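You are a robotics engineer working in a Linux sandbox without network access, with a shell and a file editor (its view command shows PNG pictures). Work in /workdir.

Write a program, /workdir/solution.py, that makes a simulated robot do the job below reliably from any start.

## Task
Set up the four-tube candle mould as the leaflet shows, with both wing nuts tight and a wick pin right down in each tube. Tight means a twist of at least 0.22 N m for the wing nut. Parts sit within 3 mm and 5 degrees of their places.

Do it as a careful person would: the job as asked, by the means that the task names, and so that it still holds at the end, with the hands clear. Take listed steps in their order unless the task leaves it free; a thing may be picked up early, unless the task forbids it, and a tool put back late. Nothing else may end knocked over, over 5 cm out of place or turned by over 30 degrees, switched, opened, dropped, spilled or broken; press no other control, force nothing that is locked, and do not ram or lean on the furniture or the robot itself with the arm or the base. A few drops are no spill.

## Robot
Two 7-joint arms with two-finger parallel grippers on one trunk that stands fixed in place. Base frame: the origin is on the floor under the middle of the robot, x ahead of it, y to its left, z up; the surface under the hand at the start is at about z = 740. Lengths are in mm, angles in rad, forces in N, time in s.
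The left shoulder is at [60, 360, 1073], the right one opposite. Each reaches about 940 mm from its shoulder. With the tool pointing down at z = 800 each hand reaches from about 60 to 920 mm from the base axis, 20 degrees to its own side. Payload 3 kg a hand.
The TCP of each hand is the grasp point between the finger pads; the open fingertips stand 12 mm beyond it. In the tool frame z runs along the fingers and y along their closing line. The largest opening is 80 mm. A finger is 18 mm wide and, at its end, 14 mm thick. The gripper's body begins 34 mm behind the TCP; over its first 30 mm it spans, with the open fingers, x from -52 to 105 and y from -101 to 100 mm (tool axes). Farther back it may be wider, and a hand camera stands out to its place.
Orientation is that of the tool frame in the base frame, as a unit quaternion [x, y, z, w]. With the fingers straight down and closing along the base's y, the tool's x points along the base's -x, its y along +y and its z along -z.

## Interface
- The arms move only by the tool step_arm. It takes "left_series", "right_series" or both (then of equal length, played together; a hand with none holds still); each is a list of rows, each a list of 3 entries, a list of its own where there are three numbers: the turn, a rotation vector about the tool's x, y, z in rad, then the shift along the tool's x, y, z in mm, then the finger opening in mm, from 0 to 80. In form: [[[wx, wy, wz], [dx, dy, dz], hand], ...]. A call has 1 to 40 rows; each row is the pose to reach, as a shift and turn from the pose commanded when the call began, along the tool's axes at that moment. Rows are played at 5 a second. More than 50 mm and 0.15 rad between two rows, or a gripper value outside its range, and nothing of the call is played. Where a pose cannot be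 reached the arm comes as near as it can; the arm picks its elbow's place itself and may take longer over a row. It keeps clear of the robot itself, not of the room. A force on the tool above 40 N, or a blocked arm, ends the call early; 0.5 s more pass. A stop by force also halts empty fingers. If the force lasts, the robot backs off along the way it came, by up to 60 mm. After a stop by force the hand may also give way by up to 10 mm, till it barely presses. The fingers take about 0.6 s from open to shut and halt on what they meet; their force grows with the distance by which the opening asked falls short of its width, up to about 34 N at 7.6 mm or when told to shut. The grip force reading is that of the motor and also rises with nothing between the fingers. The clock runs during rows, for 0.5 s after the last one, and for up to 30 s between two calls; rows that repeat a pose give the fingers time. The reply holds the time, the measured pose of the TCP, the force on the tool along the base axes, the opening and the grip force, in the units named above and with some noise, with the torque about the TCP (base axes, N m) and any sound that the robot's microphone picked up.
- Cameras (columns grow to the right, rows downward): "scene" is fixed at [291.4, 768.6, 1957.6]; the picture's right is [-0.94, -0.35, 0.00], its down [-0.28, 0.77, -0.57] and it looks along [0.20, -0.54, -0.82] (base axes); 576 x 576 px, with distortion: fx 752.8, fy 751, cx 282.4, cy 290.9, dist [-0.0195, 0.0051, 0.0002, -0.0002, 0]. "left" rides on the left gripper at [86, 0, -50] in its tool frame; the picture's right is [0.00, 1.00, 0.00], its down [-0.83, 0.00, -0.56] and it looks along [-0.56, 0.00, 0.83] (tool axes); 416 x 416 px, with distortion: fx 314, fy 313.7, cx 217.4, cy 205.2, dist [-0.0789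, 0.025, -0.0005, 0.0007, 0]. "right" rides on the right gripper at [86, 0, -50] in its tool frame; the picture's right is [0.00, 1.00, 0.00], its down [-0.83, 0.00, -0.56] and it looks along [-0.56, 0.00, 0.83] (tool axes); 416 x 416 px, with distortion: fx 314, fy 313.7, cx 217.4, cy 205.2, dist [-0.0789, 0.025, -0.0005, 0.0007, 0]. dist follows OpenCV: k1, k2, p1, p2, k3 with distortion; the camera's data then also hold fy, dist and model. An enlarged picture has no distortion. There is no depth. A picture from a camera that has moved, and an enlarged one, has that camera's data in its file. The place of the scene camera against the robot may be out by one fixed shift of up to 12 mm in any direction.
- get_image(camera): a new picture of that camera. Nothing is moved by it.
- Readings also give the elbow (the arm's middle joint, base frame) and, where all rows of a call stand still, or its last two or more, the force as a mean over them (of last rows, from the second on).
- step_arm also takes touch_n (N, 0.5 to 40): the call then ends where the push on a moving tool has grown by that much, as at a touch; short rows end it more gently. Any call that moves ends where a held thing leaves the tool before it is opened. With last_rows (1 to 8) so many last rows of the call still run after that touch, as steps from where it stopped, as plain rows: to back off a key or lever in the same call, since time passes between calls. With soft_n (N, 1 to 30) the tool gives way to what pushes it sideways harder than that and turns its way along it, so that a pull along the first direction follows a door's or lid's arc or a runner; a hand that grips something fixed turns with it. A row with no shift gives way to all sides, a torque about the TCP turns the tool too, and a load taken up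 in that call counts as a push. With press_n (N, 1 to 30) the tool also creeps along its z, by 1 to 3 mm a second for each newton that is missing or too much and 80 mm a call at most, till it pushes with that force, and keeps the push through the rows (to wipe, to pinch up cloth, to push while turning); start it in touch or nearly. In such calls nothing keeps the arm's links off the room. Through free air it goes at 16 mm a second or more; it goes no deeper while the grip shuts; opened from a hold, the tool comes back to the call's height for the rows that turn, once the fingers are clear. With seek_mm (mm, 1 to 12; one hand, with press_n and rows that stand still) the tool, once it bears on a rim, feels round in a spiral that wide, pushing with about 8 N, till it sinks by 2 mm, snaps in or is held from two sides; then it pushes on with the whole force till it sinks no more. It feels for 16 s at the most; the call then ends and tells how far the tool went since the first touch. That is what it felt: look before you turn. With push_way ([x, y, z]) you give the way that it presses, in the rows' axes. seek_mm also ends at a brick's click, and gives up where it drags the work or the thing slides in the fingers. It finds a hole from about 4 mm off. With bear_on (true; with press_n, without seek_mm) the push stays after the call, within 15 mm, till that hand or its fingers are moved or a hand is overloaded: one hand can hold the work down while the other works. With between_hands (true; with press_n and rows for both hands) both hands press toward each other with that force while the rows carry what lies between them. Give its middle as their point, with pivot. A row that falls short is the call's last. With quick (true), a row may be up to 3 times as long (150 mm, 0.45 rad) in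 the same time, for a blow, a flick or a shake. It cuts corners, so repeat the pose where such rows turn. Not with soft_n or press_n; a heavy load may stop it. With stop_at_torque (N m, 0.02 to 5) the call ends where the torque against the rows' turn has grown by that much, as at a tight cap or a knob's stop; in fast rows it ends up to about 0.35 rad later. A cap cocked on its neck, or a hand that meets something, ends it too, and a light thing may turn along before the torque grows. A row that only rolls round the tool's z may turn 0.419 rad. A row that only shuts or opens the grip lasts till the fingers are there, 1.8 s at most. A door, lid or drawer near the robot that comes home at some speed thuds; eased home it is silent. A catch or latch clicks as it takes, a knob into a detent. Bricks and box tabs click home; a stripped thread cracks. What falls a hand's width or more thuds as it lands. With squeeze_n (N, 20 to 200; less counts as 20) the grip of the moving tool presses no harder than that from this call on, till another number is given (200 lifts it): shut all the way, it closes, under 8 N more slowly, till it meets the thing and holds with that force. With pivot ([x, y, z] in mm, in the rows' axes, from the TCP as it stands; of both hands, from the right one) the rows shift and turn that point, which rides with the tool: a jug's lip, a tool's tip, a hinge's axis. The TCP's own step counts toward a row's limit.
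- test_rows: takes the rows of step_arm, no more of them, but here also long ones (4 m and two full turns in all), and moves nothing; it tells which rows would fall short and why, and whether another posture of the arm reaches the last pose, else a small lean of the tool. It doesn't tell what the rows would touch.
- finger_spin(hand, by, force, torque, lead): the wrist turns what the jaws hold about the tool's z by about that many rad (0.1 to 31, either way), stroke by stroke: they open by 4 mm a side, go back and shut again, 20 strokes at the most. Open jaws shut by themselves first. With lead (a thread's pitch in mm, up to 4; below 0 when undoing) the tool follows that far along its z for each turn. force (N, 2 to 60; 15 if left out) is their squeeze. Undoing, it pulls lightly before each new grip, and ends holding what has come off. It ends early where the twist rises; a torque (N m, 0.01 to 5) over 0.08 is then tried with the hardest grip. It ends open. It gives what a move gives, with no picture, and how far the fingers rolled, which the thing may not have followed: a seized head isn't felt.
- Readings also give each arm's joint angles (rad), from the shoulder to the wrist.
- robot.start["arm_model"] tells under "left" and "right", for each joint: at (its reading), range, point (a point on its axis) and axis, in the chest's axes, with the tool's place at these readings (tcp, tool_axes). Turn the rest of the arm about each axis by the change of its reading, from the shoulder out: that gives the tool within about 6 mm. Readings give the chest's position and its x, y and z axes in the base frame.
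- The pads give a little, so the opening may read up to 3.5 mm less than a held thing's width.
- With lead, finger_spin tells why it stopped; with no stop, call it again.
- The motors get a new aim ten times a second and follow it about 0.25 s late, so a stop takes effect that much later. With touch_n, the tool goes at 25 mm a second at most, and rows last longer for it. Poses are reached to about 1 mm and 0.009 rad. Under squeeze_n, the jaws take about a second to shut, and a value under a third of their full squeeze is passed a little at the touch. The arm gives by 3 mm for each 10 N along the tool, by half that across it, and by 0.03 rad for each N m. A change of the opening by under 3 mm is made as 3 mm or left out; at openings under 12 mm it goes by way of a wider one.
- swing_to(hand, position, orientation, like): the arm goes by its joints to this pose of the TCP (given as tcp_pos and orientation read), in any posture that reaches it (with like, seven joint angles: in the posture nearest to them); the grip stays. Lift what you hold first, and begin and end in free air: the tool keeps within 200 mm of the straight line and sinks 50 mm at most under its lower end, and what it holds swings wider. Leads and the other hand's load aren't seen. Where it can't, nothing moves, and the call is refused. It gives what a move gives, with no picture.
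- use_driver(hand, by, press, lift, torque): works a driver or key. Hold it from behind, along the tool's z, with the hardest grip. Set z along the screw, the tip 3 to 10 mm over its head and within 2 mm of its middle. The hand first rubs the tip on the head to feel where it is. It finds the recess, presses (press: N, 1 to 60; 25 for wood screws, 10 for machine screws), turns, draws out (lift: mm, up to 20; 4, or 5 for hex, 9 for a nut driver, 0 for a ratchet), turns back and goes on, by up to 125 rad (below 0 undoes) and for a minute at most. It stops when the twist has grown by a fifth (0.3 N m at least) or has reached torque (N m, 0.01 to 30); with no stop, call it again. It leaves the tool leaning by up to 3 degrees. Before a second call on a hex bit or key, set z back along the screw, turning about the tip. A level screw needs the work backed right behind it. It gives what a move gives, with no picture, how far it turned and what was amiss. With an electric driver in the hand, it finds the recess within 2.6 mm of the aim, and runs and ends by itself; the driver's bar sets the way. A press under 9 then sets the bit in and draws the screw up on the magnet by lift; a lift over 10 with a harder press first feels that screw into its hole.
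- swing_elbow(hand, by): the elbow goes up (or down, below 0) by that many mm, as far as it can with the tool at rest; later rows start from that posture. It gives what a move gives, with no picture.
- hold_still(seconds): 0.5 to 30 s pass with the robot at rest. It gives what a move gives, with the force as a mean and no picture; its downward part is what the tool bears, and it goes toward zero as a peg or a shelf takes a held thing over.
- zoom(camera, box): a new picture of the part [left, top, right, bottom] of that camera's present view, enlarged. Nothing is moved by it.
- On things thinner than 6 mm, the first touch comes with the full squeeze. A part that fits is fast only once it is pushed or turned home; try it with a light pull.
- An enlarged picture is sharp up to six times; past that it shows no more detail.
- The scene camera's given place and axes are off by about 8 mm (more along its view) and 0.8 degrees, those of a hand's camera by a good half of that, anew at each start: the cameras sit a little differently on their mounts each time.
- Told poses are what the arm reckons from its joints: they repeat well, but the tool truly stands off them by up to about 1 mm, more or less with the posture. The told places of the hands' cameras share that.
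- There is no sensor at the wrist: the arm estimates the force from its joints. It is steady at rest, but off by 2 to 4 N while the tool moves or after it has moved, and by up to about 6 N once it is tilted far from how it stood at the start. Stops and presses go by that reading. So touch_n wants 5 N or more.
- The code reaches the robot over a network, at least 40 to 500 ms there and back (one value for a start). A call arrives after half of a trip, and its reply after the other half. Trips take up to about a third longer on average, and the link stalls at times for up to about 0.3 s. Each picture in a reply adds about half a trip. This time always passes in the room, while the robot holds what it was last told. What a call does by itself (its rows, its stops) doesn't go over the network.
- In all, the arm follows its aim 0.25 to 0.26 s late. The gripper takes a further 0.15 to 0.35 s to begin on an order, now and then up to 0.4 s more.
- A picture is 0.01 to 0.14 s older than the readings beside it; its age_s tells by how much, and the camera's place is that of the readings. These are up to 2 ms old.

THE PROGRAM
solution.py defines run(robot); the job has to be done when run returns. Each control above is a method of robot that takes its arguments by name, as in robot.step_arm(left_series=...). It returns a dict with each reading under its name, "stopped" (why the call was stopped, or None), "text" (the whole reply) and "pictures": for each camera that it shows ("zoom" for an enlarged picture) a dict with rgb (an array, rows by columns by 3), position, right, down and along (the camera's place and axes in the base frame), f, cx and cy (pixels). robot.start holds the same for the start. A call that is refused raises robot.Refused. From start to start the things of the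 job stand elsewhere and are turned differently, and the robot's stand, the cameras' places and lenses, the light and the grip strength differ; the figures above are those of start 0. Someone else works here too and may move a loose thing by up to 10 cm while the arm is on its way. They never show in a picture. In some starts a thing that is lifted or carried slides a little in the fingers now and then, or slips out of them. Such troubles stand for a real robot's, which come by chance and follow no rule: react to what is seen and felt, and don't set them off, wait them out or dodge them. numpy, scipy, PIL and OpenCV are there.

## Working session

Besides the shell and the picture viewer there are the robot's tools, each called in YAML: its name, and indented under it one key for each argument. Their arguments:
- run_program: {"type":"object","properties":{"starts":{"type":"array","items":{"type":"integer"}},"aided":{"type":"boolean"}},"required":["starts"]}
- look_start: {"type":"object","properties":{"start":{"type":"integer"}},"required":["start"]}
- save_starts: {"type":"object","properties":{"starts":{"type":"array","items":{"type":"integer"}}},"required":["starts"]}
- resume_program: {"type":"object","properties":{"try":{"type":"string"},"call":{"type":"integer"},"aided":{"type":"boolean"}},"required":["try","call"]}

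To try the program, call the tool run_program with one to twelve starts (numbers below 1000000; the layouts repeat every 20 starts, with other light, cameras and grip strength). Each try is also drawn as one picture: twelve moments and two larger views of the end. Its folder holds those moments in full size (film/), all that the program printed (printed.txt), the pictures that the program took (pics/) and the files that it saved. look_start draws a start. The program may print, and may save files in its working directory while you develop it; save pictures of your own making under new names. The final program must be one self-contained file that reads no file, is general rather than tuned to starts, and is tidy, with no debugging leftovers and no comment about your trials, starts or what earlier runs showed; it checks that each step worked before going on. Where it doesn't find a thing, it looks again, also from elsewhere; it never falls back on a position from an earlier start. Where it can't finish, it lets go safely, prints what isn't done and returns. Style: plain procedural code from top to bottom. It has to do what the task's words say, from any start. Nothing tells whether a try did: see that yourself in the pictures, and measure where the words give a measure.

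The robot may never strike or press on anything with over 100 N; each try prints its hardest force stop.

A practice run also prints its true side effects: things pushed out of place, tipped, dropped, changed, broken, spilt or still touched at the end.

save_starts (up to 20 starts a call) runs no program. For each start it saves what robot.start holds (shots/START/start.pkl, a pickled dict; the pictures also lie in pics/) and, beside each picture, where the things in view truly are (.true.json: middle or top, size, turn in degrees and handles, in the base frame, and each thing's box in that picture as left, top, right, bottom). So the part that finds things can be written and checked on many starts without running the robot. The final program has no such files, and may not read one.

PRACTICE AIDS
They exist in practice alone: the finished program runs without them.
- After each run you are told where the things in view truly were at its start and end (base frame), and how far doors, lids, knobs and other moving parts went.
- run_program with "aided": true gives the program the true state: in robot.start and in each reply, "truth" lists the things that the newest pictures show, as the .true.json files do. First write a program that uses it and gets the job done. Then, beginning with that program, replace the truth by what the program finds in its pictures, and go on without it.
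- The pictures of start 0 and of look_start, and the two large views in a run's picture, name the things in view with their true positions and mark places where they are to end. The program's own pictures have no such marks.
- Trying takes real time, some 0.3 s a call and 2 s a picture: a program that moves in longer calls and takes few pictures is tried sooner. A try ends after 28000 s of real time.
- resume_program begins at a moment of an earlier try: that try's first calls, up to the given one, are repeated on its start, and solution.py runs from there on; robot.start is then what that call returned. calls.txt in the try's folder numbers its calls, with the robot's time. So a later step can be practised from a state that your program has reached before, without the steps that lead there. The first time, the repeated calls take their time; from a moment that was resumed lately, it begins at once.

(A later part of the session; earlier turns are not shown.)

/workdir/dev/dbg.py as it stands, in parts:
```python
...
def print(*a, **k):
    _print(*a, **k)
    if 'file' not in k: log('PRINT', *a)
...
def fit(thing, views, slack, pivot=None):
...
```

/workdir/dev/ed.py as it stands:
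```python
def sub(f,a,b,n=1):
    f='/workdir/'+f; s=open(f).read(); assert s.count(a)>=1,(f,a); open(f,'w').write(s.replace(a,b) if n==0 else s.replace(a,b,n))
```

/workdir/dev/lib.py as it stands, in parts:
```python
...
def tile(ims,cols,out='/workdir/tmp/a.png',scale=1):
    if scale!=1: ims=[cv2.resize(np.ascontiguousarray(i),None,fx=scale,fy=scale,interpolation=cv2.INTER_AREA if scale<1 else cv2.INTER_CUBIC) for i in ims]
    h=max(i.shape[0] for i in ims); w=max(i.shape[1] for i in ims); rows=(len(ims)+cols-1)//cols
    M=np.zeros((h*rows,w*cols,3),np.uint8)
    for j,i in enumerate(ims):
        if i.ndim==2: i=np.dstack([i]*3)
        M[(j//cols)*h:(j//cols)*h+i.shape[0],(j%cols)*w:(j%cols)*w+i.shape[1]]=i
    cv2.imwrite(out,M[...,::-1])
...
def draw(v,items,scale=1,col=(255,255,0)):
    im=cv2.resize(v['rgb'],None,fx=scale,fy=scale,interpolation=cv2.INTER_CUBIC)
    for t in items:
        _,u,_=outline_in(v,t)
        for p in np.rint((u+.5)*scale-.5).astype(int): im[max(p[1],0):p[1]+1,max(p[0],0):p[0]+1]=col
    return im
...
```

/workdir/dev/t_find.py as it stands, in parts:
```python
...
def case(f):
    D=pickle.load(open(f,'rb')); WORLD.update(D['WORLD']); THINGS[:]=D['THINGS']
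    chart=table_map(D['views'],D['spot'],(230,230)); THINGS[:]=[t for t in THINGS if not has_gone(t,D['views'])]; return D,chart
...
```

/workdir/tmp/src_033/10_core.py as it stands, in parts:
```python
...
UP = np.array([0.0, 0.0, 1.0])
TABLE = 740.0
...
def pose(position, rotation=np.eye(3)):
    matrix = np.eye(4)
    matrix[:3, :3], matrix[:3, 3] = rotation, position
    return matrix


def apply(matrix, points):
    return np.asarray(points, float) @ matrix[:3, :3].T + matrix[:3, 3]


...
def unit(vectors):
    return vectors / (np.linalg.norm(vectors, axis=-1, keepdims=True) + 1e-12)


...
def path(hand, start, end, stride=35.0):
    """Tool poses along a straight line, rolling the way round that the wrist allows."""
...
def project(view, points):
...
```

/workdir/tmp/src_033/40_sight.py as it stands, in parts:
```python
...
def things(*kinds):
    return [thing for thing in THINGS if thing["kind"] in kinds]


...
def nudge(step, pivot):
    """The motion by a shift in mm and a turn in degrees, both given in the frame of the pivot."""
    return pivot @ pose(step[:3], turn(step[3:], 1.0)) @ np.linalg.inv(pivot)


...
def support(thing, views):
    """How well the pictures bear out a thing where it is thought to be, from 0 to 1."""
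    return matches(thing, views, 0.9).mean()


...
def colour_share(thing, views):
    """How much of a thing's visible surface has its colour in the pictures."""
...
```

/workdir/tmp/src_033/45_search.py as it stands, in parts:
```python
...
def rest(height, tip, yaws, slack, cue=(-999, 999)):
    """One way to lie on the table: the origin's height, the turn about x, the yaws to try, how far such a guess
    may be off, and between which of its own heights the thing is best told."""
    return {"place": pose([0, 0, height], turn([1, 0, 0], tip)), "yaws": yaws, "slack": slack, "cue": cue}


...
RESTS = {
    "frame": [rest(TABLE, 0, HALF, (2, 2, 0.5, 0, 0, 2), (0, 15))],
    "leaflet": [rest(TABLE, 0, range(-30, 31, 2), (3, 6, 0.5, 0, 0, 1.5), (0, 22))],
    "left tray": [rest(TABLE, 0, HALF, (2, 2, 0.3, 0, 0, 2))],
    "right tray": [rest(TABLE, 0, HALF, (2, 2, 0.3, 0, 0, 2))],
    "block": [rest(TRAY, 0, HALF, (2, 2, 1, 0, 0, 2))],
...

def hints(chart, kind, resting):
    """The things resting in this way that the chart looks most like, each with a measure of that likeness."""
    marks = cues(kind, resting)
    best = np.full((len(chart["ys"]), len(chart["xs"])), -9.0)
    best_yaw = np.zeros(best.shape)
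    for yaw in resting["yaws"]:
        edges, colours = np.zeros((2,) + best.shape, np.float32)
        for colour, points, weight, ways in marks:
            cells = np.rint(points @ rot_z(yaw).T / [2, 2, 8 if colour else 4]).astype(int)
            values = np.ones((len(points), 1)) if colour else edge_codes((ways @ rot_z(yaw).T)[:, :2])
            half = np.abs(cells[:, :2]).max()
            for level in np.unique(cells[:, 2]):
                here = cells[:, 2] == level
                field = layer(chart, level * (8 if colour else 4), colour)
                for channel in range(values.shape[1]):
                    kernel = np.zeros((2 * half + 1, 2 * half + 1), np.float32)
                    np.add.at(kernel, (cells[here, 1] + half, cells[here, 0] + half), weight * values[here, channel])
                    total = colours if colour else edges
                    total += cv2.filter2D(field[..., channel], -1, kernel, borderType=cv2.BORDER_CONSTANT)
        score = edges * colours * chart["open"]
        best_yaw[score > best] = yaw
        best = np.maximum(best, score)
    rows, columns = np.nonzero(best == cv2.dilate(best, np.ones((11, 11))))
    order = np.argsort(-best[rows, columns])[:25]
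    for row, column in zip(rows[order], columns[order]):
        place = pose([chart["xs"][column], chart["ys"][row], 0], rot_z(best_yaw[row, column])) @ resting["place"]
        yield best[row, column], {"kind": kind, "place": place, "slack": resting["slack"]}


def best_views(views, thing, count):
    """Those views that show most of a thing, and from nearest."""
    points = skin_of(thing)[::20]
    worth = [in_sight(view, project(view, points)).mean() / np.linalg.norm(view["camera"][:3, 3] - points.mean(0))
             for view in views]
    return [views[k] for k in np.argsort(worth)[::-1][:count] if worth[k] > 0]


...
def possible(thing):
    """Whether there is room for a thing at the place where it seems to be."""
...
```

```bash
cd /workdir; grep -n "TAKE pin" runs/033_start148/log.txt; awk '/fit#12[89]|fit#13/,/fit#14[5]/' runs/033_start148/log.txt | cut -c1-260 | head -70
```

```text
394:[537 1093] TAKE pin right cost 5.8 lean 15 yaw 134  open 27 [ 727.1 -365.5  756.3] to rest [486.53   6.83 880.18] tip 0
408:[554 1141] TAKE pin left cost 0.6 lean 0 yaw -6  open 27 [486.53   6.83 908.18] to seat
514:[719 1653] TAKE pin right cost 0.8 lean 1 yaw -0  open 27 [ 500.55 -353.79  903.31] to seat
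541:[744 1714] TAKE pin right cost 1.2 lean 1 yaw 1  open 27 [ 447.88 -354.83  902.2 ] to seat
563:[764 1764] TAKE pin right cost 1.6 lean 1 yaw 1  open 27 [ 397.09 -353.55  902.58] to seat
682:[914 2217] TAKE pin left cost 0.6 lean 0 yaw -74  open 27 [487.78   6.42 907.85] to seat
[67 183]   fit#13 former  [ 0.06 -0.97 -0.32] [0. 0. 0.] sup 0.89 at [343.38 375.07 743.68]
[68 186] step_arm l {'touch_n': 8.0} pos [345.4 375.3 776.9] F [0.6 0.5 1.5] M [ 0.01 -0.02  0.02] open 42.9 | 
[69 188]   shut 28.5
[70 190]   width 28.5
[72 194] swing_to l {'hand': 'left'} pos [449.2 246.4 978.4] F [-0.6 -0.1  0.5] M [ 0.06  0.05 -0.07] open 28.5 | 
[73 196] swing_to l {'hand': 'left'} pos [485.   57.3 958.3] F [-0.7  0.3  1.4] M [ 0.04 -0.06 -0.03] open 28.5 | 
[75 199]   fit#14 former held [-0.29 -0.23  0.71] [0.12 0.03 0.05] sup 0.80 at [483.36  56.69 785.33]
[75 199]   fit#15 frame  [-0.21  0.24  0.03] [ 0.    0.   -0.09] sup 0.80 at [484.99  32.22 740.03]
[77 202]   fit#16 former held [ 0.11  0.07 -0.44] [-0.01 -0.11 -0.49] sup 0.80 at [483.46  58.6  766.48]
[77 202]   fit#17 frame  [0.18 0.21 0.13] [ 0.    0.   -0.01] sup 0.77 at [485.17  32.44 740.13]
[78 206] step_arm l {'touch_n': 7.0} pos [484.9  56.5 778.6] F [-0.3  0.9  2.4] M [-0.04  0.03  0.1 ] open 28.5 | stopped in row 14 (left hand): touch
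[78 206]   let go former [483.47  57.55 745.68] F [-0.3  0.9  2.4]
[81 210]   fit#18 former  [-0.01 -0.46 -0.31] [0.12 0.07 0.  ] sup 0.88 at [483.43  57.95 745.81]
[81 210] CHECKPOINT former 26
[81 210] TAKE former left cost 4.2 lean 12 yaw -165  open 43 [426.9  320.99 776.29] to seat
[84 223] swing_to l {'hand': 'left'} pos [485.5 207.1 942.9] F [ 0.9  0.3 -0.1] M [-0.03  0.06 -0.03] open 43.5 | 
[85 225] swing_to l {'hand': 'left'} pos [427.  320.4 928.1] F [-0.7 -0.4  1.1] M [0.16 0.11 0.03] open 43.5 | 
[87 227]   fit#19 former  [-0.92 -0.27 -0.38] [0. 0. 0.] sup 0.86 at [427.89 321.23 743.62]
[88 230] step_arm l {'touch_n': 8.0} pos [426.  321.3 776.6] F [-0.2  0.   1.9] M [-0.1   0.1  -0.01] open 43.5 | 
[89 232]   shut 27.8
[90 234]    posture left [425.5 320.1 796.3] [-0.02  0.24 -0.1   2.69 -1.57  0.01 -1.43] [ 0.34  0.25  0.    2.84  0.76 -0.17 -3.3 ]
[90 234]   width 27.8
[92 238] swing_to l {'hand': 'left'} pos [478.2 233.8 972.3] F [-0.9 -0.1  1.1] M [ 0.   -0.04 -0.08] open 27.8 | 
[93 240] swing_to l {'hand': 'left'} pos [501.1 124.5 972. ] F [0.5 1.1 1.1] M [-0.02  0.18 -0.03] open 27.8 | 
[94 242] swing_to l {'hand': 'left'} pos [487.8   5.  958.6] F [-0.1  0.9  1.4] M [-0.06  0.12 -0.03] open 27.8 | 
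[96 244]   fit#20 former held [-0.98  0.01  0.1 ] [ 0.   -0.45 -0.41] sup 0.82 at [487.31   5.65 785.91]
[96 244]   fit#21 frame  [ 0.11 -0.66 -0.19] [0.   0.   0.03] sup 0.83 at [485.27  31.77 739.81]
[98 247]   fit#22 former held [ 0.44 -0.15  0.09] [0.02 0.07 0.17] sup 0.81 at [487.17   6.07 766.53]
[98 247]   fit#23 frame  [-0.22  0.06  0.06] [ 0.  0. -0.] sup 0.77 at [485.04  31.83 740.06]
[99 252] step_arm l {'touch_n': 7.0} pos [487.8   4.9 778.8] F [-0.5  0.6  3.4] M [-0.11  0.12  0.07] open 27.8 | stopped in row 15 (left hand): touch
[99 252]   let go former [486.86   6.07 745.83] F [-0.5  0.6  3.4]
[102 255]   fit#24 former  [0.19 0.4  0.05] [ 0.12 -0.01 -0.  ] sup 0.85 at [486.97   6.32 746.11]
[102 255] CHECKPOINT tube -78
[102 255] TAKE tube left cost 0.1 lean 0 yaw -0  open 48 [511.49 396.43 842.  ] to seat
[106 267] swing_to l {'hand': 'left'} pos [543.5 204.8 906.8] F [0.3 0.6 1.5] M [-0.04  0.1   0.09] open 47.7 | 
[107 269] swing_to l {'hand': 'left'} pos [510.6 395.6 905.8] F [ 0.3 -0.3  1.5] M [ 0.04  0.04 -0.12] open 47.7 | 
[109 271]   fit#25 tube  [-0.15 -0.24  0.05] [0. 0. 0.] sup 0.87 at [511.35 396.19 744.05]
[110 274] step_arm l {'touch_n': 8.0} pos [511.6 396.2 842.2] F [ 0.1 -0.7  1.3] M [ 0.16  0.09 -0.08] open 47.7 | 
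[111 276]   shut 33.9
[112 278]   width 33.9
[114 282] swing_to l {'hand': 'left'} pos [ 479.3  109.6 1026.1] F [0.5 0.  1.2] M [ 0.04  0.05 -0.01] open 33.9 | 
[116 284]   fit#26 tube held [0.51 0.07 0.53] [-0.16 -0.12 -0.12] sup 0.85 at [480.41 110.32 807.42]
[116 284]   fit#27 frame  [ 0.46  0.52 -0.09] [ 0.  0. -0.] sup 0.80 at [485.49  32.35 739.91]
[118 287]   fit#28 tube held [ 0.07 -0.31  0.12] [ 0.06  0.06 -0.02] sup 0.84 at [480.12 109.53 787.6 ]
[118 287]   fit#29 frame  [-0.19 -0.24  0.02] [ 0.  0. -0.] sup 0.79 at [485.3   32.11 740.02]
[119 292] step_arm l {'touch_n': 7.0} pos [480.9 109.4 862.4] F [0.3 0.6 2. ] M [ 0.04  0.07 -0.07] open 33.9 | stopped in row 17 (left hand): touch
[119 292]   let go tube [480.85 109.85 763.79] F [0.3 0.6 2. ]
[122 296]   fit#30 tube  [ 0.39  0.29 -0.13] [-0.01 -0.07  0.  ] sup 0.89 at [480.57 110.22 763.89]
[122 296] CHECKPOINT tube 78
[122 296] TAKE tube left cost 1.0 lean 0 yaw -0  open 48 [572.38 420.35 842.  ] to seat
[125 307] swing_to l {'hand': 'left'} pos [572.3 421.6 946.1] F [ 0.1 -0.4  2. ] M [ 0.15  0.02 -0.07] open 48.0 | 
[127 308]   fit#31 tube  [ 0.17 -0.39 -0.1 ] [0. 0. 0.] sup 0.84 at [572.55 419.96 743.9 ]
[128 312] step_arm l {'touch_n': 8.0} pos [572.5 419.9 842.1] F [-0.2 -0.6  2.6] M [ 0.12  0.03 -0.06] open 48.0 | 
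[129 314]   shut 33.9
[130 316]   width 33.9
[133 322] swing_to l {'hand': 'left'} pos [ 585.6  186.1 1008.1] F [-0.5  0.7  0.6] M [-0.01  0.04 -0.04] open 33.9 | 
[134 324] swing_to l {'hand': 'left'} pos [ 490.3  -46.  1005.6] F [0.3 0.3 0.8] M [ 0.    0.14 -0.09] open 33.9 | 
[136 326]   fit#32 tube held [ 0.07 -0.27  0.16] [ 0.03 -0.2   0.08] sup 0.81 at [490.88 -44.69 808.04]
[136 326]   fit#33 frame  [ 0.48 -0.51 -0.12] [0. 0. 0.] sup 0.76 at [485.78  31.6  739.88]
[138 329]   fit#34 tube held [ 0.22 -0.01  0.02] [0.03 0.1  0.1 ] sup 0.83 at [490.09 -46.69 788.02]
[138 329]   fit#35 frame  [-0.2   0.13 -0.03] [0. 0. 0.] sup 0.81 at [485.58  31.74 739.97]
[139 334] step_arm l {'touch_n': 7.0} pos [491.3 -45.9 862.1] F [-0.5  0.3  2.3] M [ 0.06 -0.07 -0.08] open 33.9 | stopped in row 17 (left hand): touch
[139 334]   let go tube [491.09 -46.49 763.82] F [-0.5  0.3  2.3]
[142 338]   fit#36 tube  [ 0.57 -0.18 -0.28] [ 0.04 -0.07 -0.  ] sup 0.90 at [491.42 -46.24 763.7 ]
[142 338] CHECKPOINT tube -26
[142 338] TAKE tube left cost 0.1 lean 0 yaw -15  open 48 [626.31 279.43 838.  ] to seat
[145 347] swing_to l {'hand': 'left'} pos [626.5 279.8 901.7] F [-0.2 -0.1  2.2] M [-0.03  0.04 -0.12] open 48.0 | 
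[147 348]   fit#37 tube  [ 0.16 -0.39 -0.14] [0. 0. 0.] sup 0.86 at [626.47 279.05 739.86]
[148 352] step_arm l {'touch_n': 8.0} pos [626.  279.  838.1] F [-0.1  0.1  2.1] M [0.08 0.12 0.04] open 48.0 | 
[149 354]   shut 33.9
```

```bash
cd /workdir; for d in runs/02[4-9]_* runs/03*_*; do n=$(grep -c "TAKE pin.*to rest.*tip 0" $d/log.txt 2>/dev/null); [ "$n" != "0" ] && [ -n "$n" ] && { echo "== $d"; grep -A22 "TAKE pin.*to rest.*tip 0" $d/log.txt | grep -E "TAKE|held|let go|PRINT" | cut -c1-200; }; done 2>/dev/null | head -150
```

```text
== runs/024_start29
[651 1360] TAKE pin right cost 6.3 lean 20 yaw 33  open 27 [ 570.87 -196.13  759.47] to rest [576.89   6.03 880.06] tip 0
[664 1394]   fit#144 pin held [ 0. -0. -0.] [ 0.   -0.    3.32] sup 0.67 at [ 576.31    5.61 1031.59]
[664 1394]   fit#145 pin held [ 0.16 -0.14 -0.17] [ 0.04 -0.29  0.73] sup 0.71 at [ 576.19    5.53 1031.55]
[666 1405]   let go pin [576.76   5.96 880.06] F [-1.4  2.  -0.1]
[668 1408] TAKE pin left cost 0.5 lean 0 yaw -75  open 27 [576.89   6.03 908.06] to seat
== runs/024_start32
[663 1404] TAKE pin right cost 6.8 lean 40 yaw 150  open 27 [ 570.03 -145.22  760.02] to rest [669.2  169.47 880.22] tip 0
[676 1434]   fit#161 pin held [0. 0. 0.] [  0.     0.   -12.67] sup 0.68 at [ 669.18  168.31 1032.39]
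[676 1434]   fit#162 pin held [-1.62 -0.18  1.33] [0.37 0.37 0.19] sup 0.72 at [ 669.07  170.25 1032.65]
[678 1444]   let go pin [670.15 170.38 880.59] F [1.9 3.5 2. ]
[680 1447] TAKE pin left cost 0.6 lean 0 yaw -82  open 27 [669.2  169.47 908.22] to seat
== runs/024_start39
[606 1455] TAKE pin right cost 6.5 lean 40 yaw 150  open 27 [ 513.17 -189.07  759.99] to rest [551.92  22.47 880.5 ] tip 0
[620 1494]   fit#146 pin held [ 0. -0.  0.] [ -0.     0.   -12.33] sup 0.43 at [ 552.48   21.67 1031.46]
[620 1494]   fit#147 pin held [-1.89  0.19  0.29] [-0.57 -0.25  0.39] sup 0.76 at [ 552.59   23.34 1032.69]
[622 1505]   let go pin [552.6   21.99 880.98] F [2.6 0.  1.6]
[624 1509] TAKE pin left cost 0.6 lean 0 yaw 50  open 27 [551.92  22.47 908.5 ] to seat
== runs/024_start61
[597 1313] TAKE pin right cost 19.6 lean 13 yaw 60 slanted open 27 [ 742.21 -437.96  755.77] to rest [537.82  79.24 889.37] tip 0
[610 1347]   fit#141 pin held [ 0. -0.  0.] [ 0.    0.   -7.54] sup 0.21 at [ 538.87   78.04 1040.89]
[610 1347]   fit#142 pin held [-1.23  0.56  1.24] [ 0.51 -0.65 -0.58] sup 0.61 at [ 539.     76.63 1039.81]
[612 1358]   let go pin [537.81  79.19 889.65] F [0.7 1.6 2.3]
[614 1361] TAKE pin left cost 13.1 lean 6 yaw -49  open 21 [539.55  77.25 908.7 ] to seat
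[631 1395]   fit#144 pin held [0. 0. 0.] [ 0.   -0.   -5.57] sup 0.41 at [ 538.27   79.3  1031.64]
== runs/024_start75
[692 1417] TAKE pin right cost 9.3 lean 44 yaw 113 slanted open 21 [ 578.06 -345.23  761.24] to rest [471.01   2.54 880.36] tip 0
[707 1450]   fit#148 pin held [ 0.  0. -0.] [-0.  -0.   2.1] sup 0.43 at [ 471.03    1.56 1032.  ]
[707 1450]   fit#149 pin held [-0.26 -0.13  1.  ] [ 0.39 -0.83 -0.53] sup 0.66 at [ 469.84    0.92 1031.66]
[709 1460]   let go pin [470.28   3.41 880.53] F [ 4.  -4.4 -1.6]
[711 1463] TAKE pin left cost 0.6 lean 0 yaw -120  open 27 [471.01   2.54 908.36] to seat
== runs/025_start40
[551 1290] TAKE pin right cost 8.0 lean 8 yaw 128  open 27 [ 823.95 -287.74  754.62] to rest [552.13  16.38 889.09] tip 0
[566 1332]   fit#137 pin held [ 0.58  0.3  -0.68] [-0.85 -0.43 -0.3 ] sup 0.69 at [ 552.87   14.12 1041.79]
[566 1332]   fit#138 pin held [-0.04  0.01  0.12] [ 0.01 -0.08  0.6 ] sup 0.69 at [ 552.91   14.14 1041.91]
[566 1332]   fit#139 pin held [ 0.81 -0.06 -0.56] [-0.44  0.71  0.04] sup 0.75 at [ 552.97   14.03 1042.88]
[568 1344]   let go pin [552.68  16.66 888.99] F [ 0.4 -1.9 -0.1]
[570 1348] TAKE pin left cost 0.6 lean 0 yaw -53  open 27 [552.13  16.38 908.09] to seat
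== runs/025_start42
[559 1146] TAKE pin right cost 5.4 lean 22 yaw -3  open 27 [ 561.46 -280.64  759.33] to rest [450.52   3.62 880.33] tip 0
[573 1181]   fit#141 pin held [-0.23  0.24  0.99] [-0.14 -0.26  0.38] sup 0.63 at [ 449.59    4.13 1032.75]
[573 1181]   fit#142 pin held [-0.01 -0.02 -0.  ] [ 0.01 -0.03  1.43] sup 0.63 at [ 449.6     4.15 1032.74]
[573 1181]   fit#143 pin held [-0.04 -0.04  0.03] [-0.16 -0.04 -0.05] sup 0.63 at [ 449.59    4.21 1032.77]
[575 1192]   let go pin [450.36   3.64 880.19] F [0.4 0.4 1.4]
[577 1196] TAKE pin left cost 0.5 lean 0 yaw -68  open 27 [450.52   3.62 908.33] to seat
== runs/025_start47
[551 1060] TAKE pin right cost 6.8 lean 14 yaw 166  open 27 [ 775.37 -268.24  755.82] to rest [538.25  49.45 880.3 ] tip 0
[565 1098]   fit#136 pin held [-1.42  0.44  1.66] [ 0.16 -0.9   0.29] sup 0.76 at [ 540.83   48.34 1029.71]
[565 1098]   fit#137 pin held [ 0.06 -0.13 -0.1 ] [-0.11  0.02 -0.25] sup 0.77 at [ 540.97   48.35 1029.61]
[565 1098]   fit#138 pin held [-0.01 -0.03  0.01] [-0.12 -0.    0.01] sup 0.77 at [ 540.98   48.35 1029.59]
[566 1108]   let go pin [538.    50.   880.95] F [ 0.5 -1.5 -1.3]
[568 1112] TAKE pin left cost 0.6 lean 0 yaw -19  open 27 [538.25  49.45 908.3 ] to seat
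== runs/025_start48
[606 1202] TAKE pin right cost 5.8 lean 15 yaw 134  open 27 [ 727.46 -365.08  754.86] to rest [485.93   6.32 880.08] tip 0
[621 1238]   fit#138 pin held [ 1.17  0.08 -0.41] [-1.33 -0.03  0.86] sup 0.67 at [ 485.98    5.92 1032.5 ]
[621 1238]   fit#139 pin held [-0.15 -0.   -0.06] [0.02 0.38 0.66] sup 0.74 at [ 485.98    5.77 1032.43]
[621 1238]   fit#140 pin held [ 0.03 -0.04 -0.02] [-0.21  0.06  0.04] sup 0.74 at [ 486.      5.77 1032.47]
[623 1249]   let go pin [485.82   6.69 880.21] F [-0.4  0.2  0.5]
[625 1252] TAKE pin left cost 0.6 lean 0 yaw 1  open 27 [485.93   6.32 908.08] to seat
== runs/025_start52
[644 1484] TAKE pin right cost 6.7 lean 13 yaw 182  open 27 [685.83 -35.62 755.36] to rest [668.21 170.65 880.2 ] tip 0
[657 1515]   fit#164 pin held [-0.96 -0.7   0.87] [-0.55 -0.77 -0.02] sup 0.66 at [ 668.41  170.89 1032.3 ]
[657 1515]   fit#165 pin held [-0.03 -0.08  0.05] [-0.04 -0.01 -2.33] sup 0.66 at [ 668.41  170.98 1032.35]
[657 1515]   fit#166 pin held [-0.1  -0.05  0.09] [ 0.15 -0.2   0.14] sup 0.67 at [ 668.41  171.17 1032.46]
[659 1527]   let go pin [667.83 170.36 880.86] F [-0.7 -1.1 -0.1]
[661 1530] TAKE pin left cost 0.6 lean 0 yaw -68  open 27 [668.21 170.65 908.2 ] to seat
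== runs/025_start81
[604 1290] TAKE pin right cost 9.2 lean 14 yaw 80  open 27 [ 683.   -381.15  755.47] to rest [537.95  80.06 880.37] tip 0
[617 1329]   fit#142 pin held [-1.82  0.27  1.53] [-0.02 -0.91  0.6 ] sup 0.66 at [ 537.09   80.16 1030.88]
[617 1329]   fit#143 pin held [0.01 0.07 0.17] [-0.07  0.03 -0.98] sup 0.69 at [ 537.06   80.21 1031.05]
[617 1329]   fit#144 pin held [ 0.06 -0.01 -0.03] [-0.03  0.01 -0.02] sup 0.69 at [ 537.04   80.23 1031.11]
[618 1340]   let go pin [537.94  79.43 880.67] F [-1.   1.7  2.3]
[620 1343] TAKE pin left cost 3.6 lean 6 yaw -46  open 27 [539.78  78.15 908.69] to seat
== runs/025_start95
[669 1638] TAKE pin left cost 12.7 lean 8 yaw 8  open 27 [ 331.06 -273.79  758.02] to rest [472.52   1.6  880.09] tip 0
[684 1689] PRINT Setback: the left hand did not get through (out of reach)
[687 1694] PRINT Setback: the left hand did not get through (out of reach)
[690 1699] PRINT Setback: the left hand did not get through (out of reach)
[694 1705]   fit#149 pin held [-1.54 -0.13  0.89] [-0.38 -1.11 -0.02] sup 0.79 at [ 355.86 -270.45  785.61]
[694 1705]   fit#150 pin held [-0.01 -0.05 -0.14] [ 0.09 -0.03 -1.98] sup 0.80 at [ 356.   -270.41  785.56]
[694 1705]   fit#151 pin held [-1.25 -0.2   1.62] [ 0.05 -1.98 -0.25] sup 0.75 at [ 357.69 -270.27  785.  ]
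[708 1737] TAKE pin left cost 13.2 lean 36 yaw -172  open 27 [ 327.03 -274.9   759.87] to rest [507.45 -36.92 880.09] tip 0
[726 1786]   fit#155 pin held [-1.55  0.87  0.79] [ 0.11 -2.77 -0.87] sup 0.61 at [ 505.81  -38.07 1032.44]
[726 1786]   fit#156 pin held [0.06 0.02 0.01] [-0.06  0.1   1.26] sup 0.61 at [ 505.85  -38.11 1032.45]
[726 1786]   fit#157 pin held [0.01 0.02 0.03] [-0.1  -0.24 -0.21] sup 0.61 at [ 505.79  -38.22 1032.47]
[729 1803]   let go pin [506.72 -37.04 880.16] F [ 1.   0.5 -0.6]
[731 1806] TAKE pin right cost 0.6 lean 0 yaw 29  open 27 [507.45 -36.92 908.09] to seat
== runs/028_start115
[676 1524] TAKE pin right cost 7.6 lean 29 yaw 32  open 27 [ 454.88 -240.41  759.93] to rest [472.22   2.   880.07] tip 0
[691 1559]   fit#159 pin held [ 0.78 -0.33  0.34] [ 0.6  -1.19  0.38] sup 0.54 at [ 472.36    2.68 1031.33]
[691 1559]   fit#160 pin held [-0.11  0.08 -0.05] [ 0.01 -0.38  1.99] sup 0.56 at [ 472.39    2.81 1031.28]
[691 1559]   fit#161 pin held [-0.23  0.06  0.27] [ 0.01 -1.7  -0.1 ] sup 0.56 at [ 471.51    2.14 1031.58]
[693 1570]   let go pin [472.43   2.73 879.63] F [1.  1.7 3. ]
[695 1574] TAKE pin left cost 0.6 lean 0 yaw 23  open 27 [472.22   2.   908.07] to seat
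== runs/028_start50
[575 1356] TAKE pin right cost 5.8 lean 22 yaw -0  open 27 [ 545.71 -273.83  759.76] to rest [521.04   0.31 880.24] tip 0
[589 1392]   fit#142 pin held [-0.95  0.41  0.72] [-0.04 -0.5  -0.23] sup 0.66 at [ 520.4     0.79 1032.7 ]
[589 1392]   fit#143 pin held [ 0.01 -0.06  0.02] [ 0.03  0.02 -0.24] sup 0.66 at [ 520.37    0.84 1032.73]
[589 1392]   fit#144 pin held [-0.    0.    0.01] [-0.01  0.05 -0.03] sup 0.66 at [ 520.37    0.83 1032.72]
[591 1404]   let go pin [520.52  -0.71 880.43] F [ 0.  -1.6  1.8]
[593 1408] TAKE pin right cost 0.6 lean 0 yaw 117  open 27 [521.04   0.31 908.24] to seat
[605 1434]   fit#147 pin held [-1.53  0.14  0.98] [-0.11  1.1   0.06] sup 0.63 at [ 429.56  -47.34 1029.72]
== runs/028_start53
[591 1352] TAKE pin right cost 12.4 lean 3 yaw 103 slanted open 27 [ 821.06 -174.58  753.67] to rest [651.23 123.96 889.26] tip 0
[606 1390]   fit#133 pin held [ 0.73 -0.36 -0.63] [ 0.39 -0.59  0.05] sup 0.70 at [ 650.39  124.21 1039.59]
[606 1390]   fit#134 pin held [-0.02 -0.    0.02] [-0.01 -0.05 -0.09] sup 0.71 at [ 650.41  124.2  1039.61]
[606 1390]   fit#135 pin held [-0.13 -0.01  0.08] [ 0.01 -0.1   0.01] sup 0.71 at [ 650.46  124.3  1039.76]
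[608 1402]   let go pin [651.78 124.5  889.56] F [2.  0.8 0.4]
[610 1405] TAKE pin left cost 4.4 lean 6 yaw -112  open 27 [648.84 118.13 907.64] to seat
== runs/028_start57
[550 1231] TAKE pin right cost 5.7 lean 21 yaw 23  open 27 [ 584.62 -250.57  759.68] to rest [538.77  -1.53 880.35] tip 0
[562 1264]   fit#139 pin held [-0.01  0.66  0.69] [ 0.41  0.62 -0.09] sup 0.58 at [ 539.23   -2.32 1032.56]
[562 1264]   fit#140 pin held [ 0.02 -0.04  0.03] [ 0.07  0.03 -0.8 ] sup 0.59 at [ 539.18   -2.31 1032.58]
[562 1264]   fit#141 pin held [ 0.  0. -0.] [-0. -0. -0.] sup 0.59 at [ 539.18   -2.31 1032.58]
[564 1276]   let go pin [538.2   -1.8  880.16] F [ 4.   1.1 -2.8]
[566 1280] TAKE pin left cost 0.6 lean 0 yaw -39  open 27 [538.77  -1.53 908.35] to seat
== runs/028_start72
[663 1362] TAKE pin right cost 6.0 lean 11 yaw 179  open 27 [598.84 -23.65 754.83] to rest [668.73 170.72 880.31] tip 0
[676 1389]   fit#157 pin held [ 1.19  0.43 -0.68] [ 1.13 -0.03  0.06] sup 0.68 at [ 669.04  168.53 1031.99]
[676 1389]   fit#158 pin held [-0.03 -0.04  0.05] [ 0.03 -0.07 -1.01] sup 0.68 at [ 669.05  168.58 1032.03]
[676 1389]   fit#159 pin held [-0.  0.  0.] [0. 0. 0.] sup 0.68 at [ 669.05  168.58 1032.03]
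[678 1400]   let go pin [669.07 170.69 880.52] F [-3.1  0.3  3.1]
[680 1403] TAKE pin left cost 0.6 lean 0 yaw -71  open 27 [668.73 170.72 908.31] to seat
== runs/029_start63
[819 1748] TAKE pin right cost 7.8 lean 40 yaw 149  open 27 [ 459.35 -237.32  760.45] to rest [561.55 -35.52 880.2 ] tip 0
[834 1787]   fit#158 pin held [-1.5  -0.56  1.69] [-0.04 -1.39  0.45] sup 0.67 at [ 560.09  -35.88 1032.11]
[834 1787]   fit#159 pin held [ 0.   -0.01  0.01] [-0.08  0.01 -0.24] sup 0.68 at [ 560.09  -35.89 1032.12]
[834 1787]   fit#160 pin held [ 0.07 -0.28  0.26] [-0.19 -1.97  0.48] sup 0.68 at [ 559.16  -35.9  1032.25]
[837 1802]   let go pin [560.73 -35.31 879.13] F [-0.8 -0.2  0.3]
[839 1805] TAKE pin right cost 0.6 lean 0 yaw 22  open 27 [561.55 -35.52 908.2 ] to seat
== runs/029_start69
[944 2021] TAKE pin right cost 6.4 lean 21 yaw 29  open 27 [ 642.27 -196.66  759.27] to rest [576.47   5.62 880.  ] tip 0
[958 2052]   fit#164 pin held [ 1.01  0.21 -0.04] [0.02 1.06 0.3 ] sup 0.66 at [ 575.75    4.27 1030.94]
[958 2052]   fit#165 pin held [-0.    0.02 -0.01] [ 0.01 -0.01 -0.17] sup 0.66 at [ 575.76    4.25 1030.93]
[958 2052]   fit#166 pin held [ 0.01 -0.   -0.  ] [0.01 0.02 0.02] sup 0.66 at [ 575.76    4.23 1030.93]
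[959 2063]   let go pin [577.83   5.21 880.16] F [0.  1.3 4.2]
[961 2067] TAKE pin left cost 0.6 lean 0 yaw -78  open 27 [576.47   5.62 908.  ] to seat
== runs/029_start74
[703 1704] TAKE pin right cost 5.8 lean 15 yaw 100  open 27 [ 664.8  -372.78  754.96] to rest [487.24  72.43 880.05] tip 0
[716 1738]   fit#116 pin held [ 1.67 -0.32 -1.67] [-0.08 -5.05  0.13] sup 0.63 at [ 484.04   72.79 1034.7 ]
[716 1738]   fit#117 pin held [ 0.04 -0.5  -0.37] [-0.46 -0.    2.07] sup 0.64 at [ 484.5    72.85 1034.3 ]
[716 1738]   fit#118 pin held [-0.02 -0.04 -0.05] [-0.37 -0.49  0.09] sup 0.62 at [ 484.25   72.82 1034.26]
[719 1753]   let go pin [487.01  72.44 879.93] F [-0.8 -0.6 -0.6]
[721 1756] TAKE pin left cost 0.6 lean 0 yaw 5  open 27 [487.24  72.43 908.05] to seat
== runs/029_start79
[1023 2203] TAKE pin right cost 8.3 lean 2 yaw 150  open 27 [ 509.63 -189.47  757.76] to rest [597.25  -1.76 880.13] tip 0
[1035 2233]   fit#182 pin held [-0.4  -1.39  0.46] [-1.54  1.37  0.58] sup 0.60 at [ 597.76   -1.36 1032.58]
[1035 2233]   fit#183 pin held [-0.07  0.11 -0.09] [ 0.16 -0.03  1.13] sup 0.60 at [ 597.75   -1.48 1032.49]
[1035 2233]   fit#184 pin held [ 0.31 -0.06 -0.14] [-0.04  0.57  0.05] sup 0.60 at [ 597.6    -1.86 1032.1 ]
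[1037 2244]   let go pin [597.22  -1.67 880.37] F [-0.2  1.   0.1]
```

```bash
cd /workdir; sed -n 392,420p runs/033_start148/log.txt | cut -c1-240; grep -n "def close_up" -A32 src/10_core.py
```

```text
[537 1093]   fit#131 pin  [-0.  0. -0.] [ 0.  0. -0.] sup 0.79 at [ 709.78 -347.47  747.6 ]
[537 1093] STUDY pin [ 678.62 -315.06  745.73] tilt 88 worth 0.79
[537 1093] TAKE pin right cost 5.8 lean 15 yaw 134  open 27 [ 727.1 -365.5  756.3] to rest [486.53   6.83 880.18] tip 0
[539 1108] swing_to r {'hand': 'right'} pos [ 701.1 -355.1  899.8] F [-1.6  1.5  0.9] M [-0.23 -0.29  0.01] open 26.9 | 
[540 1109] swing_to r {'hand': 'right'} pos [ 726.7 -365.2  809. ] F [-0.9  1.   0.7] M [-0.18 -0.13 -0.07] open 26.9 | 
[542 1111]   fit#132 pin  [ 0.45  0.23 -1.25] [ 1.89 -2.31  0.28] sup 0.74 at [ 710.22 -347.25  746.43]
[543 1114] step_arm r {'touch_n': 8.0} pos [ 727.3 -364.8  756.3] F [0.2 0.6 1.5] M [-0.15 -0.1  -0.06] open 26.9 | 
[545 1117]   width 11.8
[547 1122] swing_to r {'hand': 'right'} pos [ 686.2 -280.  1012.9] F [-1.3 -0.1  0.5] M [ 0.13 -0.08  0.02] open 11.8 | 
[548 1124] swing_to r {'hand': 'right'} pos [ 628.4 -140.6 1066.5] F [-1.3  0.6  0. ] M [ 0.09  0.06 -0.12] open 11.8 | 
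[549 1126] swing_to r {'hand': 'right'} pos [ 478.1    6.  1077.7] F [-0.6  0.5  1.8] M [-0.05  0.16 -0.43] open 11.8 | 
[551 1128]   fit#133 pin held [-4.15  0.22  4.33] [-0.46 -4.21 -0.23] sup 0.55 at [ 489.12    6.95 1026.61]
[551 1128]   fit#134 pin held [ 0.03 -0.13 -0.58] [ 0.21  0.   -0.99] sup 0.58 at [ 489.22    6.96 1026.03]
[551 1128]   fit#135 pin held [-3.53  0.17  3.63] [ 0.32 -3.15  0.01] sup 0.61 at [ 489.89    6.99 1021.09]
[552 1138] step_arm r {'touch_n': 7.0} pos [471.9   5.2 920.8] F [-1.9 -0.1  2.3] M [ 0.03  0.11 -0.36] open 11.8 | stopped in row 40 (right hand): touch
[552 1138]   let go pin [487.07   7.13 885.79] F [-1.9 -0.1  2.3]
[554 1141] TAKE pin left cost 0.6 lean 0 yaw -6  open 27 [486.53   6.83 908.18] to seat
[555 1143] swing_to r {'hand': 'right'} pos [ 558.3 -218.4 1145.2] F [-1.9  0.7  0.2] M [ 0.14  0.11 -0.04] open 21.8 | 
[556 1145] swing_to r {'hand': 'right'} pos [ 460.4 -368.4 1238. ] F [-0.8  0.8 -0.2] M [0.01 0.   0.03] open 21.8 | 
[557 1147] swing_to r {'hand': 'right'} pos [ 329.9 -350.2 1330.4] F [ 0.   0.8 -1.8] M [-0.15  0.01 -0.08] open 21.8 | 
[560 1152] swing_to l {'hand': 'left'} pos [ 489.7  196.3 1178.8] F [-0.4  0.2  1. ] M [-0.05  0.03 -0.14] open 26.6 | 
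[561 1154] swing_to l {'hand': 'left'} pos [485.4   7.3 960.7] F [-0.2 -1.6  0.6] M [ 0.18  0.17 -0.19] open 26.6 | 
[563 1156]   fit#136 pin  [-15.11 -11.45   1.93] [-2.28  1.53 26.16] sup 0.06 at [468.27   4.21 878.33]
[563 1156]   fit#137 pin  [-1.34  0.49  0.92] [1.06 2.72 0.19] sup 0.23 at [468.14   2.83 879.31]
[564 1162] PRINT Setback: the pin is no longer where it was seen
[565 1164] hold_still r {'seconds': 1.5} pos [ 330.  -349.8 1329.4] F [ 0.1  0.6 -1.5] M [-0.12 -0.07 -0.03] open 21.8 | 
[566 1167] swing_to l {'hand': 'left'} pos [ 495.7  193.7 1170.6] F [ 0.  -0.8 -0.3] M [ 0.15  0.07 -0.09] open 26.6 | 
[567 1169] swing_to l {'hand': 'left'} pos [ 329.8  349.2 1329.7] F [-1.1 -0.8 -1. ] M [ 0.13  0.01 -0.02] open 26.6 | 
[570 1174] swing_to r {'hand': 'right'} pos [ 455.2 -195.7 1241.8] F [-0.6 -0.6 -0.4] M [ 0.01 -0.11 -0.05] open 80.0 | 
257:def close_up(robot, hand, points, margin=12.0):
258-    """An enlarged picture that takes in these points, as far as the camera sees them."""
259-    lens = ARM[hand]["lens"]
260-    now = mounted(dict(lens, told=ARM[hand]["pose"] @ np.linalg.inv(lens["tool"]) @ lens["told"]), ARM[hand]["mount"])
261-    size = lens["rgb"].shape[0]
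262-    pixels = np.clip(project(now, points).reshape(-1, 2), 0, size)
263-    half = np.clip(np.ptp(pixels, axis=0).max() / 2 + margin, size / 12, size / 2)
264-    middle = np.clip((pixels.min(0) + pixels.max(0)) / 2, half, size - half)
265-    reply = robot.zoom(camera=hand, box=[int(round(v)) for v in np.r_[middle - half, middle + half]])
266-    return mounted(view_of(hand, reply["pictures"]["zoom"]), ARM[hand]["mount"])
267-
268-
269-def aim(point, distance, yaw, pitch):
270-    """The tool pose from which the hand's camera looks at a point."""
271-    rotation, eye, gaze = tool_down(yaw, pitch), np.array([86, 0, -50]), np.array([-0.5625, 0, 0.8268])
272-    return pose(np.asarray(point, float) - rotation @ (eye + distance * gaze), rotation)
273-
274-
275-def wake(robot):
276-    """Keep what the start tells about the arms and their cameras."""
277-    WORLD["arm_model"] = robot.start["arm_model"]
278-    WORLD["chest"] = np.array(robot.start["chest position"])
279-    note(robot.start)
280-    for hand in HANDS:
281-        ARM[hand]["lens"] = view_of(hand, robot.start["pictures"][hand])
```

```bash
cd /workdir; cat dev/t_find.py; ls tmp/find | grep pin | head -50; ls tmp/find | wc -l
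```

```text
import sys,os; sys.path.insert(0,'dev')
from lib import *
from multiprocessing import Pool
cv2.setNumThreads(1)
def case(f):
    D=pickle.load(open(f,'rb')); WORLD.update(D['WORLD']); THINGS[:]=D['THINGS']
    chart=table_map(D['views'],D['spot'],(230,230)); THINGS[:]=[t for t in THINGS if not has_gone(t,D['views'])]; return D,chart
def one(f):
    D,chart=case(f); t0=time.time(); R=search(chart,D['kind'],D['count']); o=[]
    for t in R:
        v=best_views(D['views'],t,5); o.append('%s ^%d y%d e%.2f c%.2f'%(np.round(middle_of(t)).astype(int),np.degrees(np.arccos(t['place'][2,2]*.99999)),heading(t['place'][:3,2]),support(t,v),colour_share(t,v)))
    return '%s %.0fs was %s now %s'%(os.path.basename(f)[:-4],time.time()-t0,D['was'],' | '.join(o))
if __name__=='__main__':
    with Pool(2) as p:
        for r in p.imap(one,[f for a in sys.argv[1:] for f in sorted(glob.glob('tmp/find/*%s*'%a))]): print(r,flush=True)
023_23_0637_pin.pkl
023_55_0742_pin.pkl
024_61_0590_pin.pkl
024_75_0684_pin.pkl
025_52_0637_pin.pkl
028_50_0546_pin.pkl
029_63_0873_pin.pkl
029_78_0666_pin.pkl
029_78_0703_pin.pkl
029_78_0722_pin.pkl
029_78_0740_pin.pkl
029_78_0757_pin.pkl
029_78_0815_pin.pkl
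029_78_0833_pin.pkl
029_78_0877_pin.pkl
030_62_0833_pin.pkl
030_62_0865_pin.pkl
030_62_0969_pin.pkl
030_63_0707_pin.pkl
030_63_0773_pin.pkl
030_63_0835_pin.pkl
030_63_0856_pin.pkl
030_63_0877_pin.pkl
031_135_0661_pin.pkl
033_148_0582_pin.pkl
033_148_0594_pin.pkl
033_148_0610_pin.pkl
033_148_0629_pin.pkl
033_148_0649_pin.pkl
033_148_0665_pin.pkl
033_148_0679_pin.pkl
033_148_0697_pin.pkl
033_148_0715_pin.pkl
033_148_0810_pin.pkl
033_148_0828_pin.pkl
033_148_0841_pin.pkl
033_148_0855_pin.pkl
033_148_0874_pin.pkl
033_156_0636_pin.pkl
228
```

```bash
cd /workdir; export OMP_NUM_THREADS=1 OPENBLAS_NUM_THREADS=1; cat > tmp/h2.py <<'E'
import sys; sys.path.insert(0,'dev')
from t_find import *
D,chart=case('tmp/find/033_148_0582_pin.pkl'); print(len(D['views']),D['count'])
ims=[]
for r in (RESTS['pin'][3], rest(TABLE+154,0,range(0,180,15),(2,2,4,9,9,8),(-5,99)), rest(TABLE+147,0,range(0,180,15),(3,3,8,9,9,8),(-5,99))):
    for k,(h,t) in enumerate(hints(chart,'pin',r)):
        if k>4: break
        v=best_views(chart['views'],t,5); p0=t['place'][:3,3]; fit(t,v,r['slack'])
        print(k,'%.3f'%h,p0,t['place'][:3,3],'tilt %.0f'%np.degrees(np.arccos(t['place'][2,2])),'e %.2f c %.2f'%(support(t,v),colour_share(t,v)),possible(t))
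        if np.linalg.norm(p0[:2]-[468,4])<25 and len(ims)<12:
            for w in v:
                u=project(w,np.array([[470,4,870.]]))[0]; im=draw(w,[t],4); x,y=np.clip(u*4-120,0,1664-240).astype(int); ims.append(im[y:y+240,x:x+240])
    print()
tile(ims,4)
E
python tmp/h2.py
```

```text
4 1
0 0.092 [461.79   4.74 894.  ] [464.15   6.09 890.07] tilt 3 e 0.37 c 0.50 False
1 0.043 [499.79 -77.26 894.  ] [501.21 -78.05 879.88] tilt 7 e 0.24 c 0.18 False
2 0.034 [465.79 -21.26 894.  ] [461.34 -18.58 901.08] tilt 5 e 0.27 c 0.15 True
3 0.030 [453.79  90.74 894.  ] [455.69  88.87 900.56] tilt 7 e 0.38 c 0.12 True
4 0.030 [301.79  52.74 894.  ] [303.33  51.24 908.93] tilt 7 e 0.10 c 0.30 True

0 0.092 [461.79   4.74 894.  ] [464.11   6.1  890.09] tilt 3 e 0.37 c 0.50 False
1 0.043 [499.79 -77.26 894.  ] [500.8  -77.54 880.39] tilt 8 e 0.26 c 0.19 False
2 0.034 [465.79 -21.26 894.  ] [463.06 -25.4  899.4 ] tilt 16 e 0.31 c 0.09 True
3 0.030 [453.79  90.74 894.  ] [456.7   83.66 893.28] tilt 10 e 0.35 c 0.09 False
4 0.030 [301.79  52.74 894.  ] [311.76  57.07 881.23] tilt 25 e 0.16 c 0.03 True

0 0.122 [463.79   4.74 887.  ] [464.52   5.53 890.79] tilt 3 e 0.47 c 0.46 False
1 0.034 [291.79  48.74 887.  ] [297.78  46.72 866.85] tilt 21 e 0.24 c 0.07 True
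2 0.033 [471.79 -23.26 887.  ] [466.69 -19.28 890.35] tilt 8 e 0.32 c 0.20 True
3 0.031 [501.79 -75.26 887.  ] [503.66 -80.1  885.48] tilt 3 e 0.28 c 0.18 False
4 0.031 [ 503.79 -103.26  887.  ] [494.38 -97.   875.08] tilt 7 e 0.22 c 0.05 False
```

View /workdir/tmp/a.png

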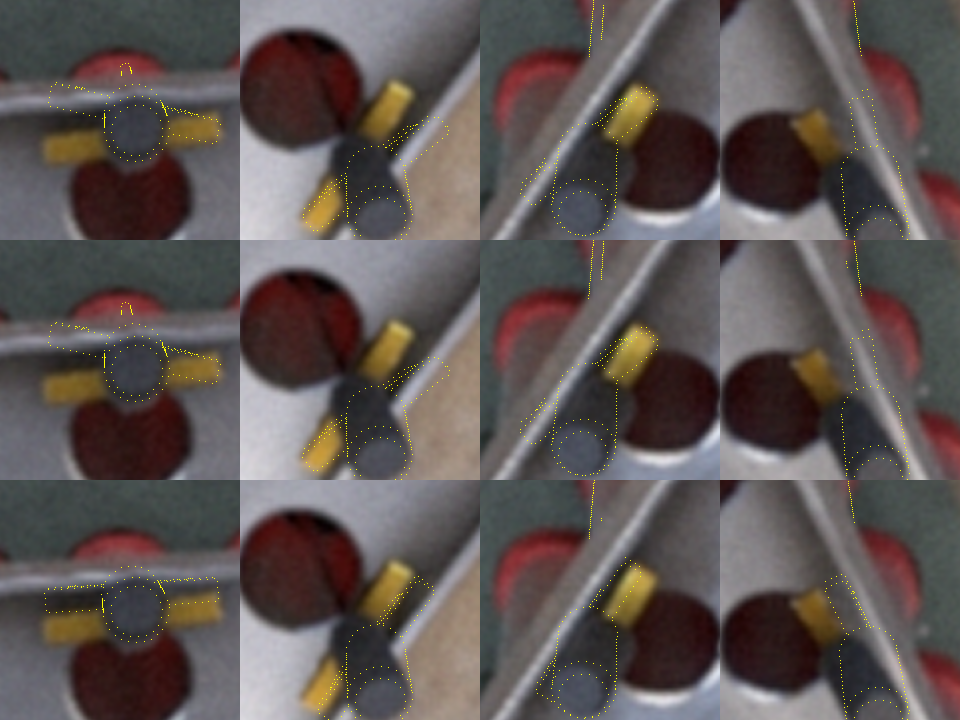

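```bash
cd /workdir; export OMP_NUM_THREADS=1 OPENBLAS_NUM_THREADS=1; grep -n "^def turn" -A6 src/10_core.py; cat > tmp/e1.py <<'E'
import sys; sys.path.insert(0,'dev')
from ed import sub
sub('src/45_search.py','''def hints(chart, kind, resting):''','''def leant_into_tube(place):
    """A pin's place, turned about its head so that its tip is in the tube under that, if there is one."""
    head = apply(place, 15 * UP)
    for tube in things("tube"):
        rise = head - tube["place"][:3, 3]
        if np.hypot(*rise[:2]) < 26 and rise[2] > 110:
            return nudge(np.r_[0, 0, 0, np.degrees(np.cross(UP, unit(rise)))], pose(head)) @ place
    return place


def hints(chart, kind, resting):''')
sub('src/45_search.py','''        yield best[row, column], {"kind": kind, "place": place, "slack": resting["slack"]}''','''        place = leant_into_tube(place) if kind == "pin" else place
        yield best[row, column], {"kind": kind, "place": place, "slack": resting["slack"]}''')
E
python tmp/e1.py; python tmp/h2.py
```

```text
37:def turn(axis, degrees):
38-    return Rotation.from_rotvec(np.radians(degrees) * np.asarray(axis, float)).as_matrix()
39-
40-
41-def rot_z(degrees):
42-    return turn(UP, degrees)
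43-
4 1
0 0.092 [464.3    4.96 894.21] [466.33   5.51 890.15] tilt 5 e 0.49 c 0.58 False
1 0.043 [499.79 -77.26 894.  ] [501.21 -78.05 879.88] tilt 7 e 0.24 c 0.18 False
2 0.034 [465.79 -21.26 894.  ] [461.34 -18.58 901.08] tilt 5 e 0.27 c 0.15 True
3 0.030 [453.79  90.74 894.  ] [455.69  88.87 900.56] tilt 7 e 0.38 c 0.12 True
4 0.030 [301.79  52.74 894.  ] [303.33  51.24 908.93] tilt 7 e 0.10 c 0.30 True

0 0.092 [464.3    4.96 894.21] [466.32   5.7  889.96] tilt 5 e 0.48 c 0.57 False
1 0.043 [499.79 -77.26 894.  ] [500.8  -77.54 880.39] tilt 8 e 0.26 c 0.19 False
2 0.034 [465.79 -21.26 894.  ] [463.06 -25.4  899.4 ] tilt 16 e 0.31 c 0.09 True
3 0.030 [453.79  90.74 894.  ] [456.7   83.66 893.28] tilt 10 e 0.35 c 0.09 False
4 0.030 [301.79  52.74 894.  ] [311.76  57.07 881.23] tilt 25 e 0.16 c 0.03 True

0 0.122 [466.22   4.97 887.2 ] [463.88   6.47 889.71] tilt 2 e 0.33 c 0.48 False
1 0.034 [291.79  48.74 887.  ] [297.78  46.72 866.85] tilt 21 e 0.24 c 0.07 True
2 0.033 [471.79 -23.26 887.  ] [466.69 -19.28 890.35] tilt 8 e 0.32 c 0.20 True
3 0.031 [501.79 -75.26 887.  ] [503.66 -80.1  885.48] tilt 3 e 0.28 c 0.18 False
4 0.031 [ 503.79 -103.26  887.  ] [494.38 -97.   875.08] tilt 7 e 0.22 c 0.05 False
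```

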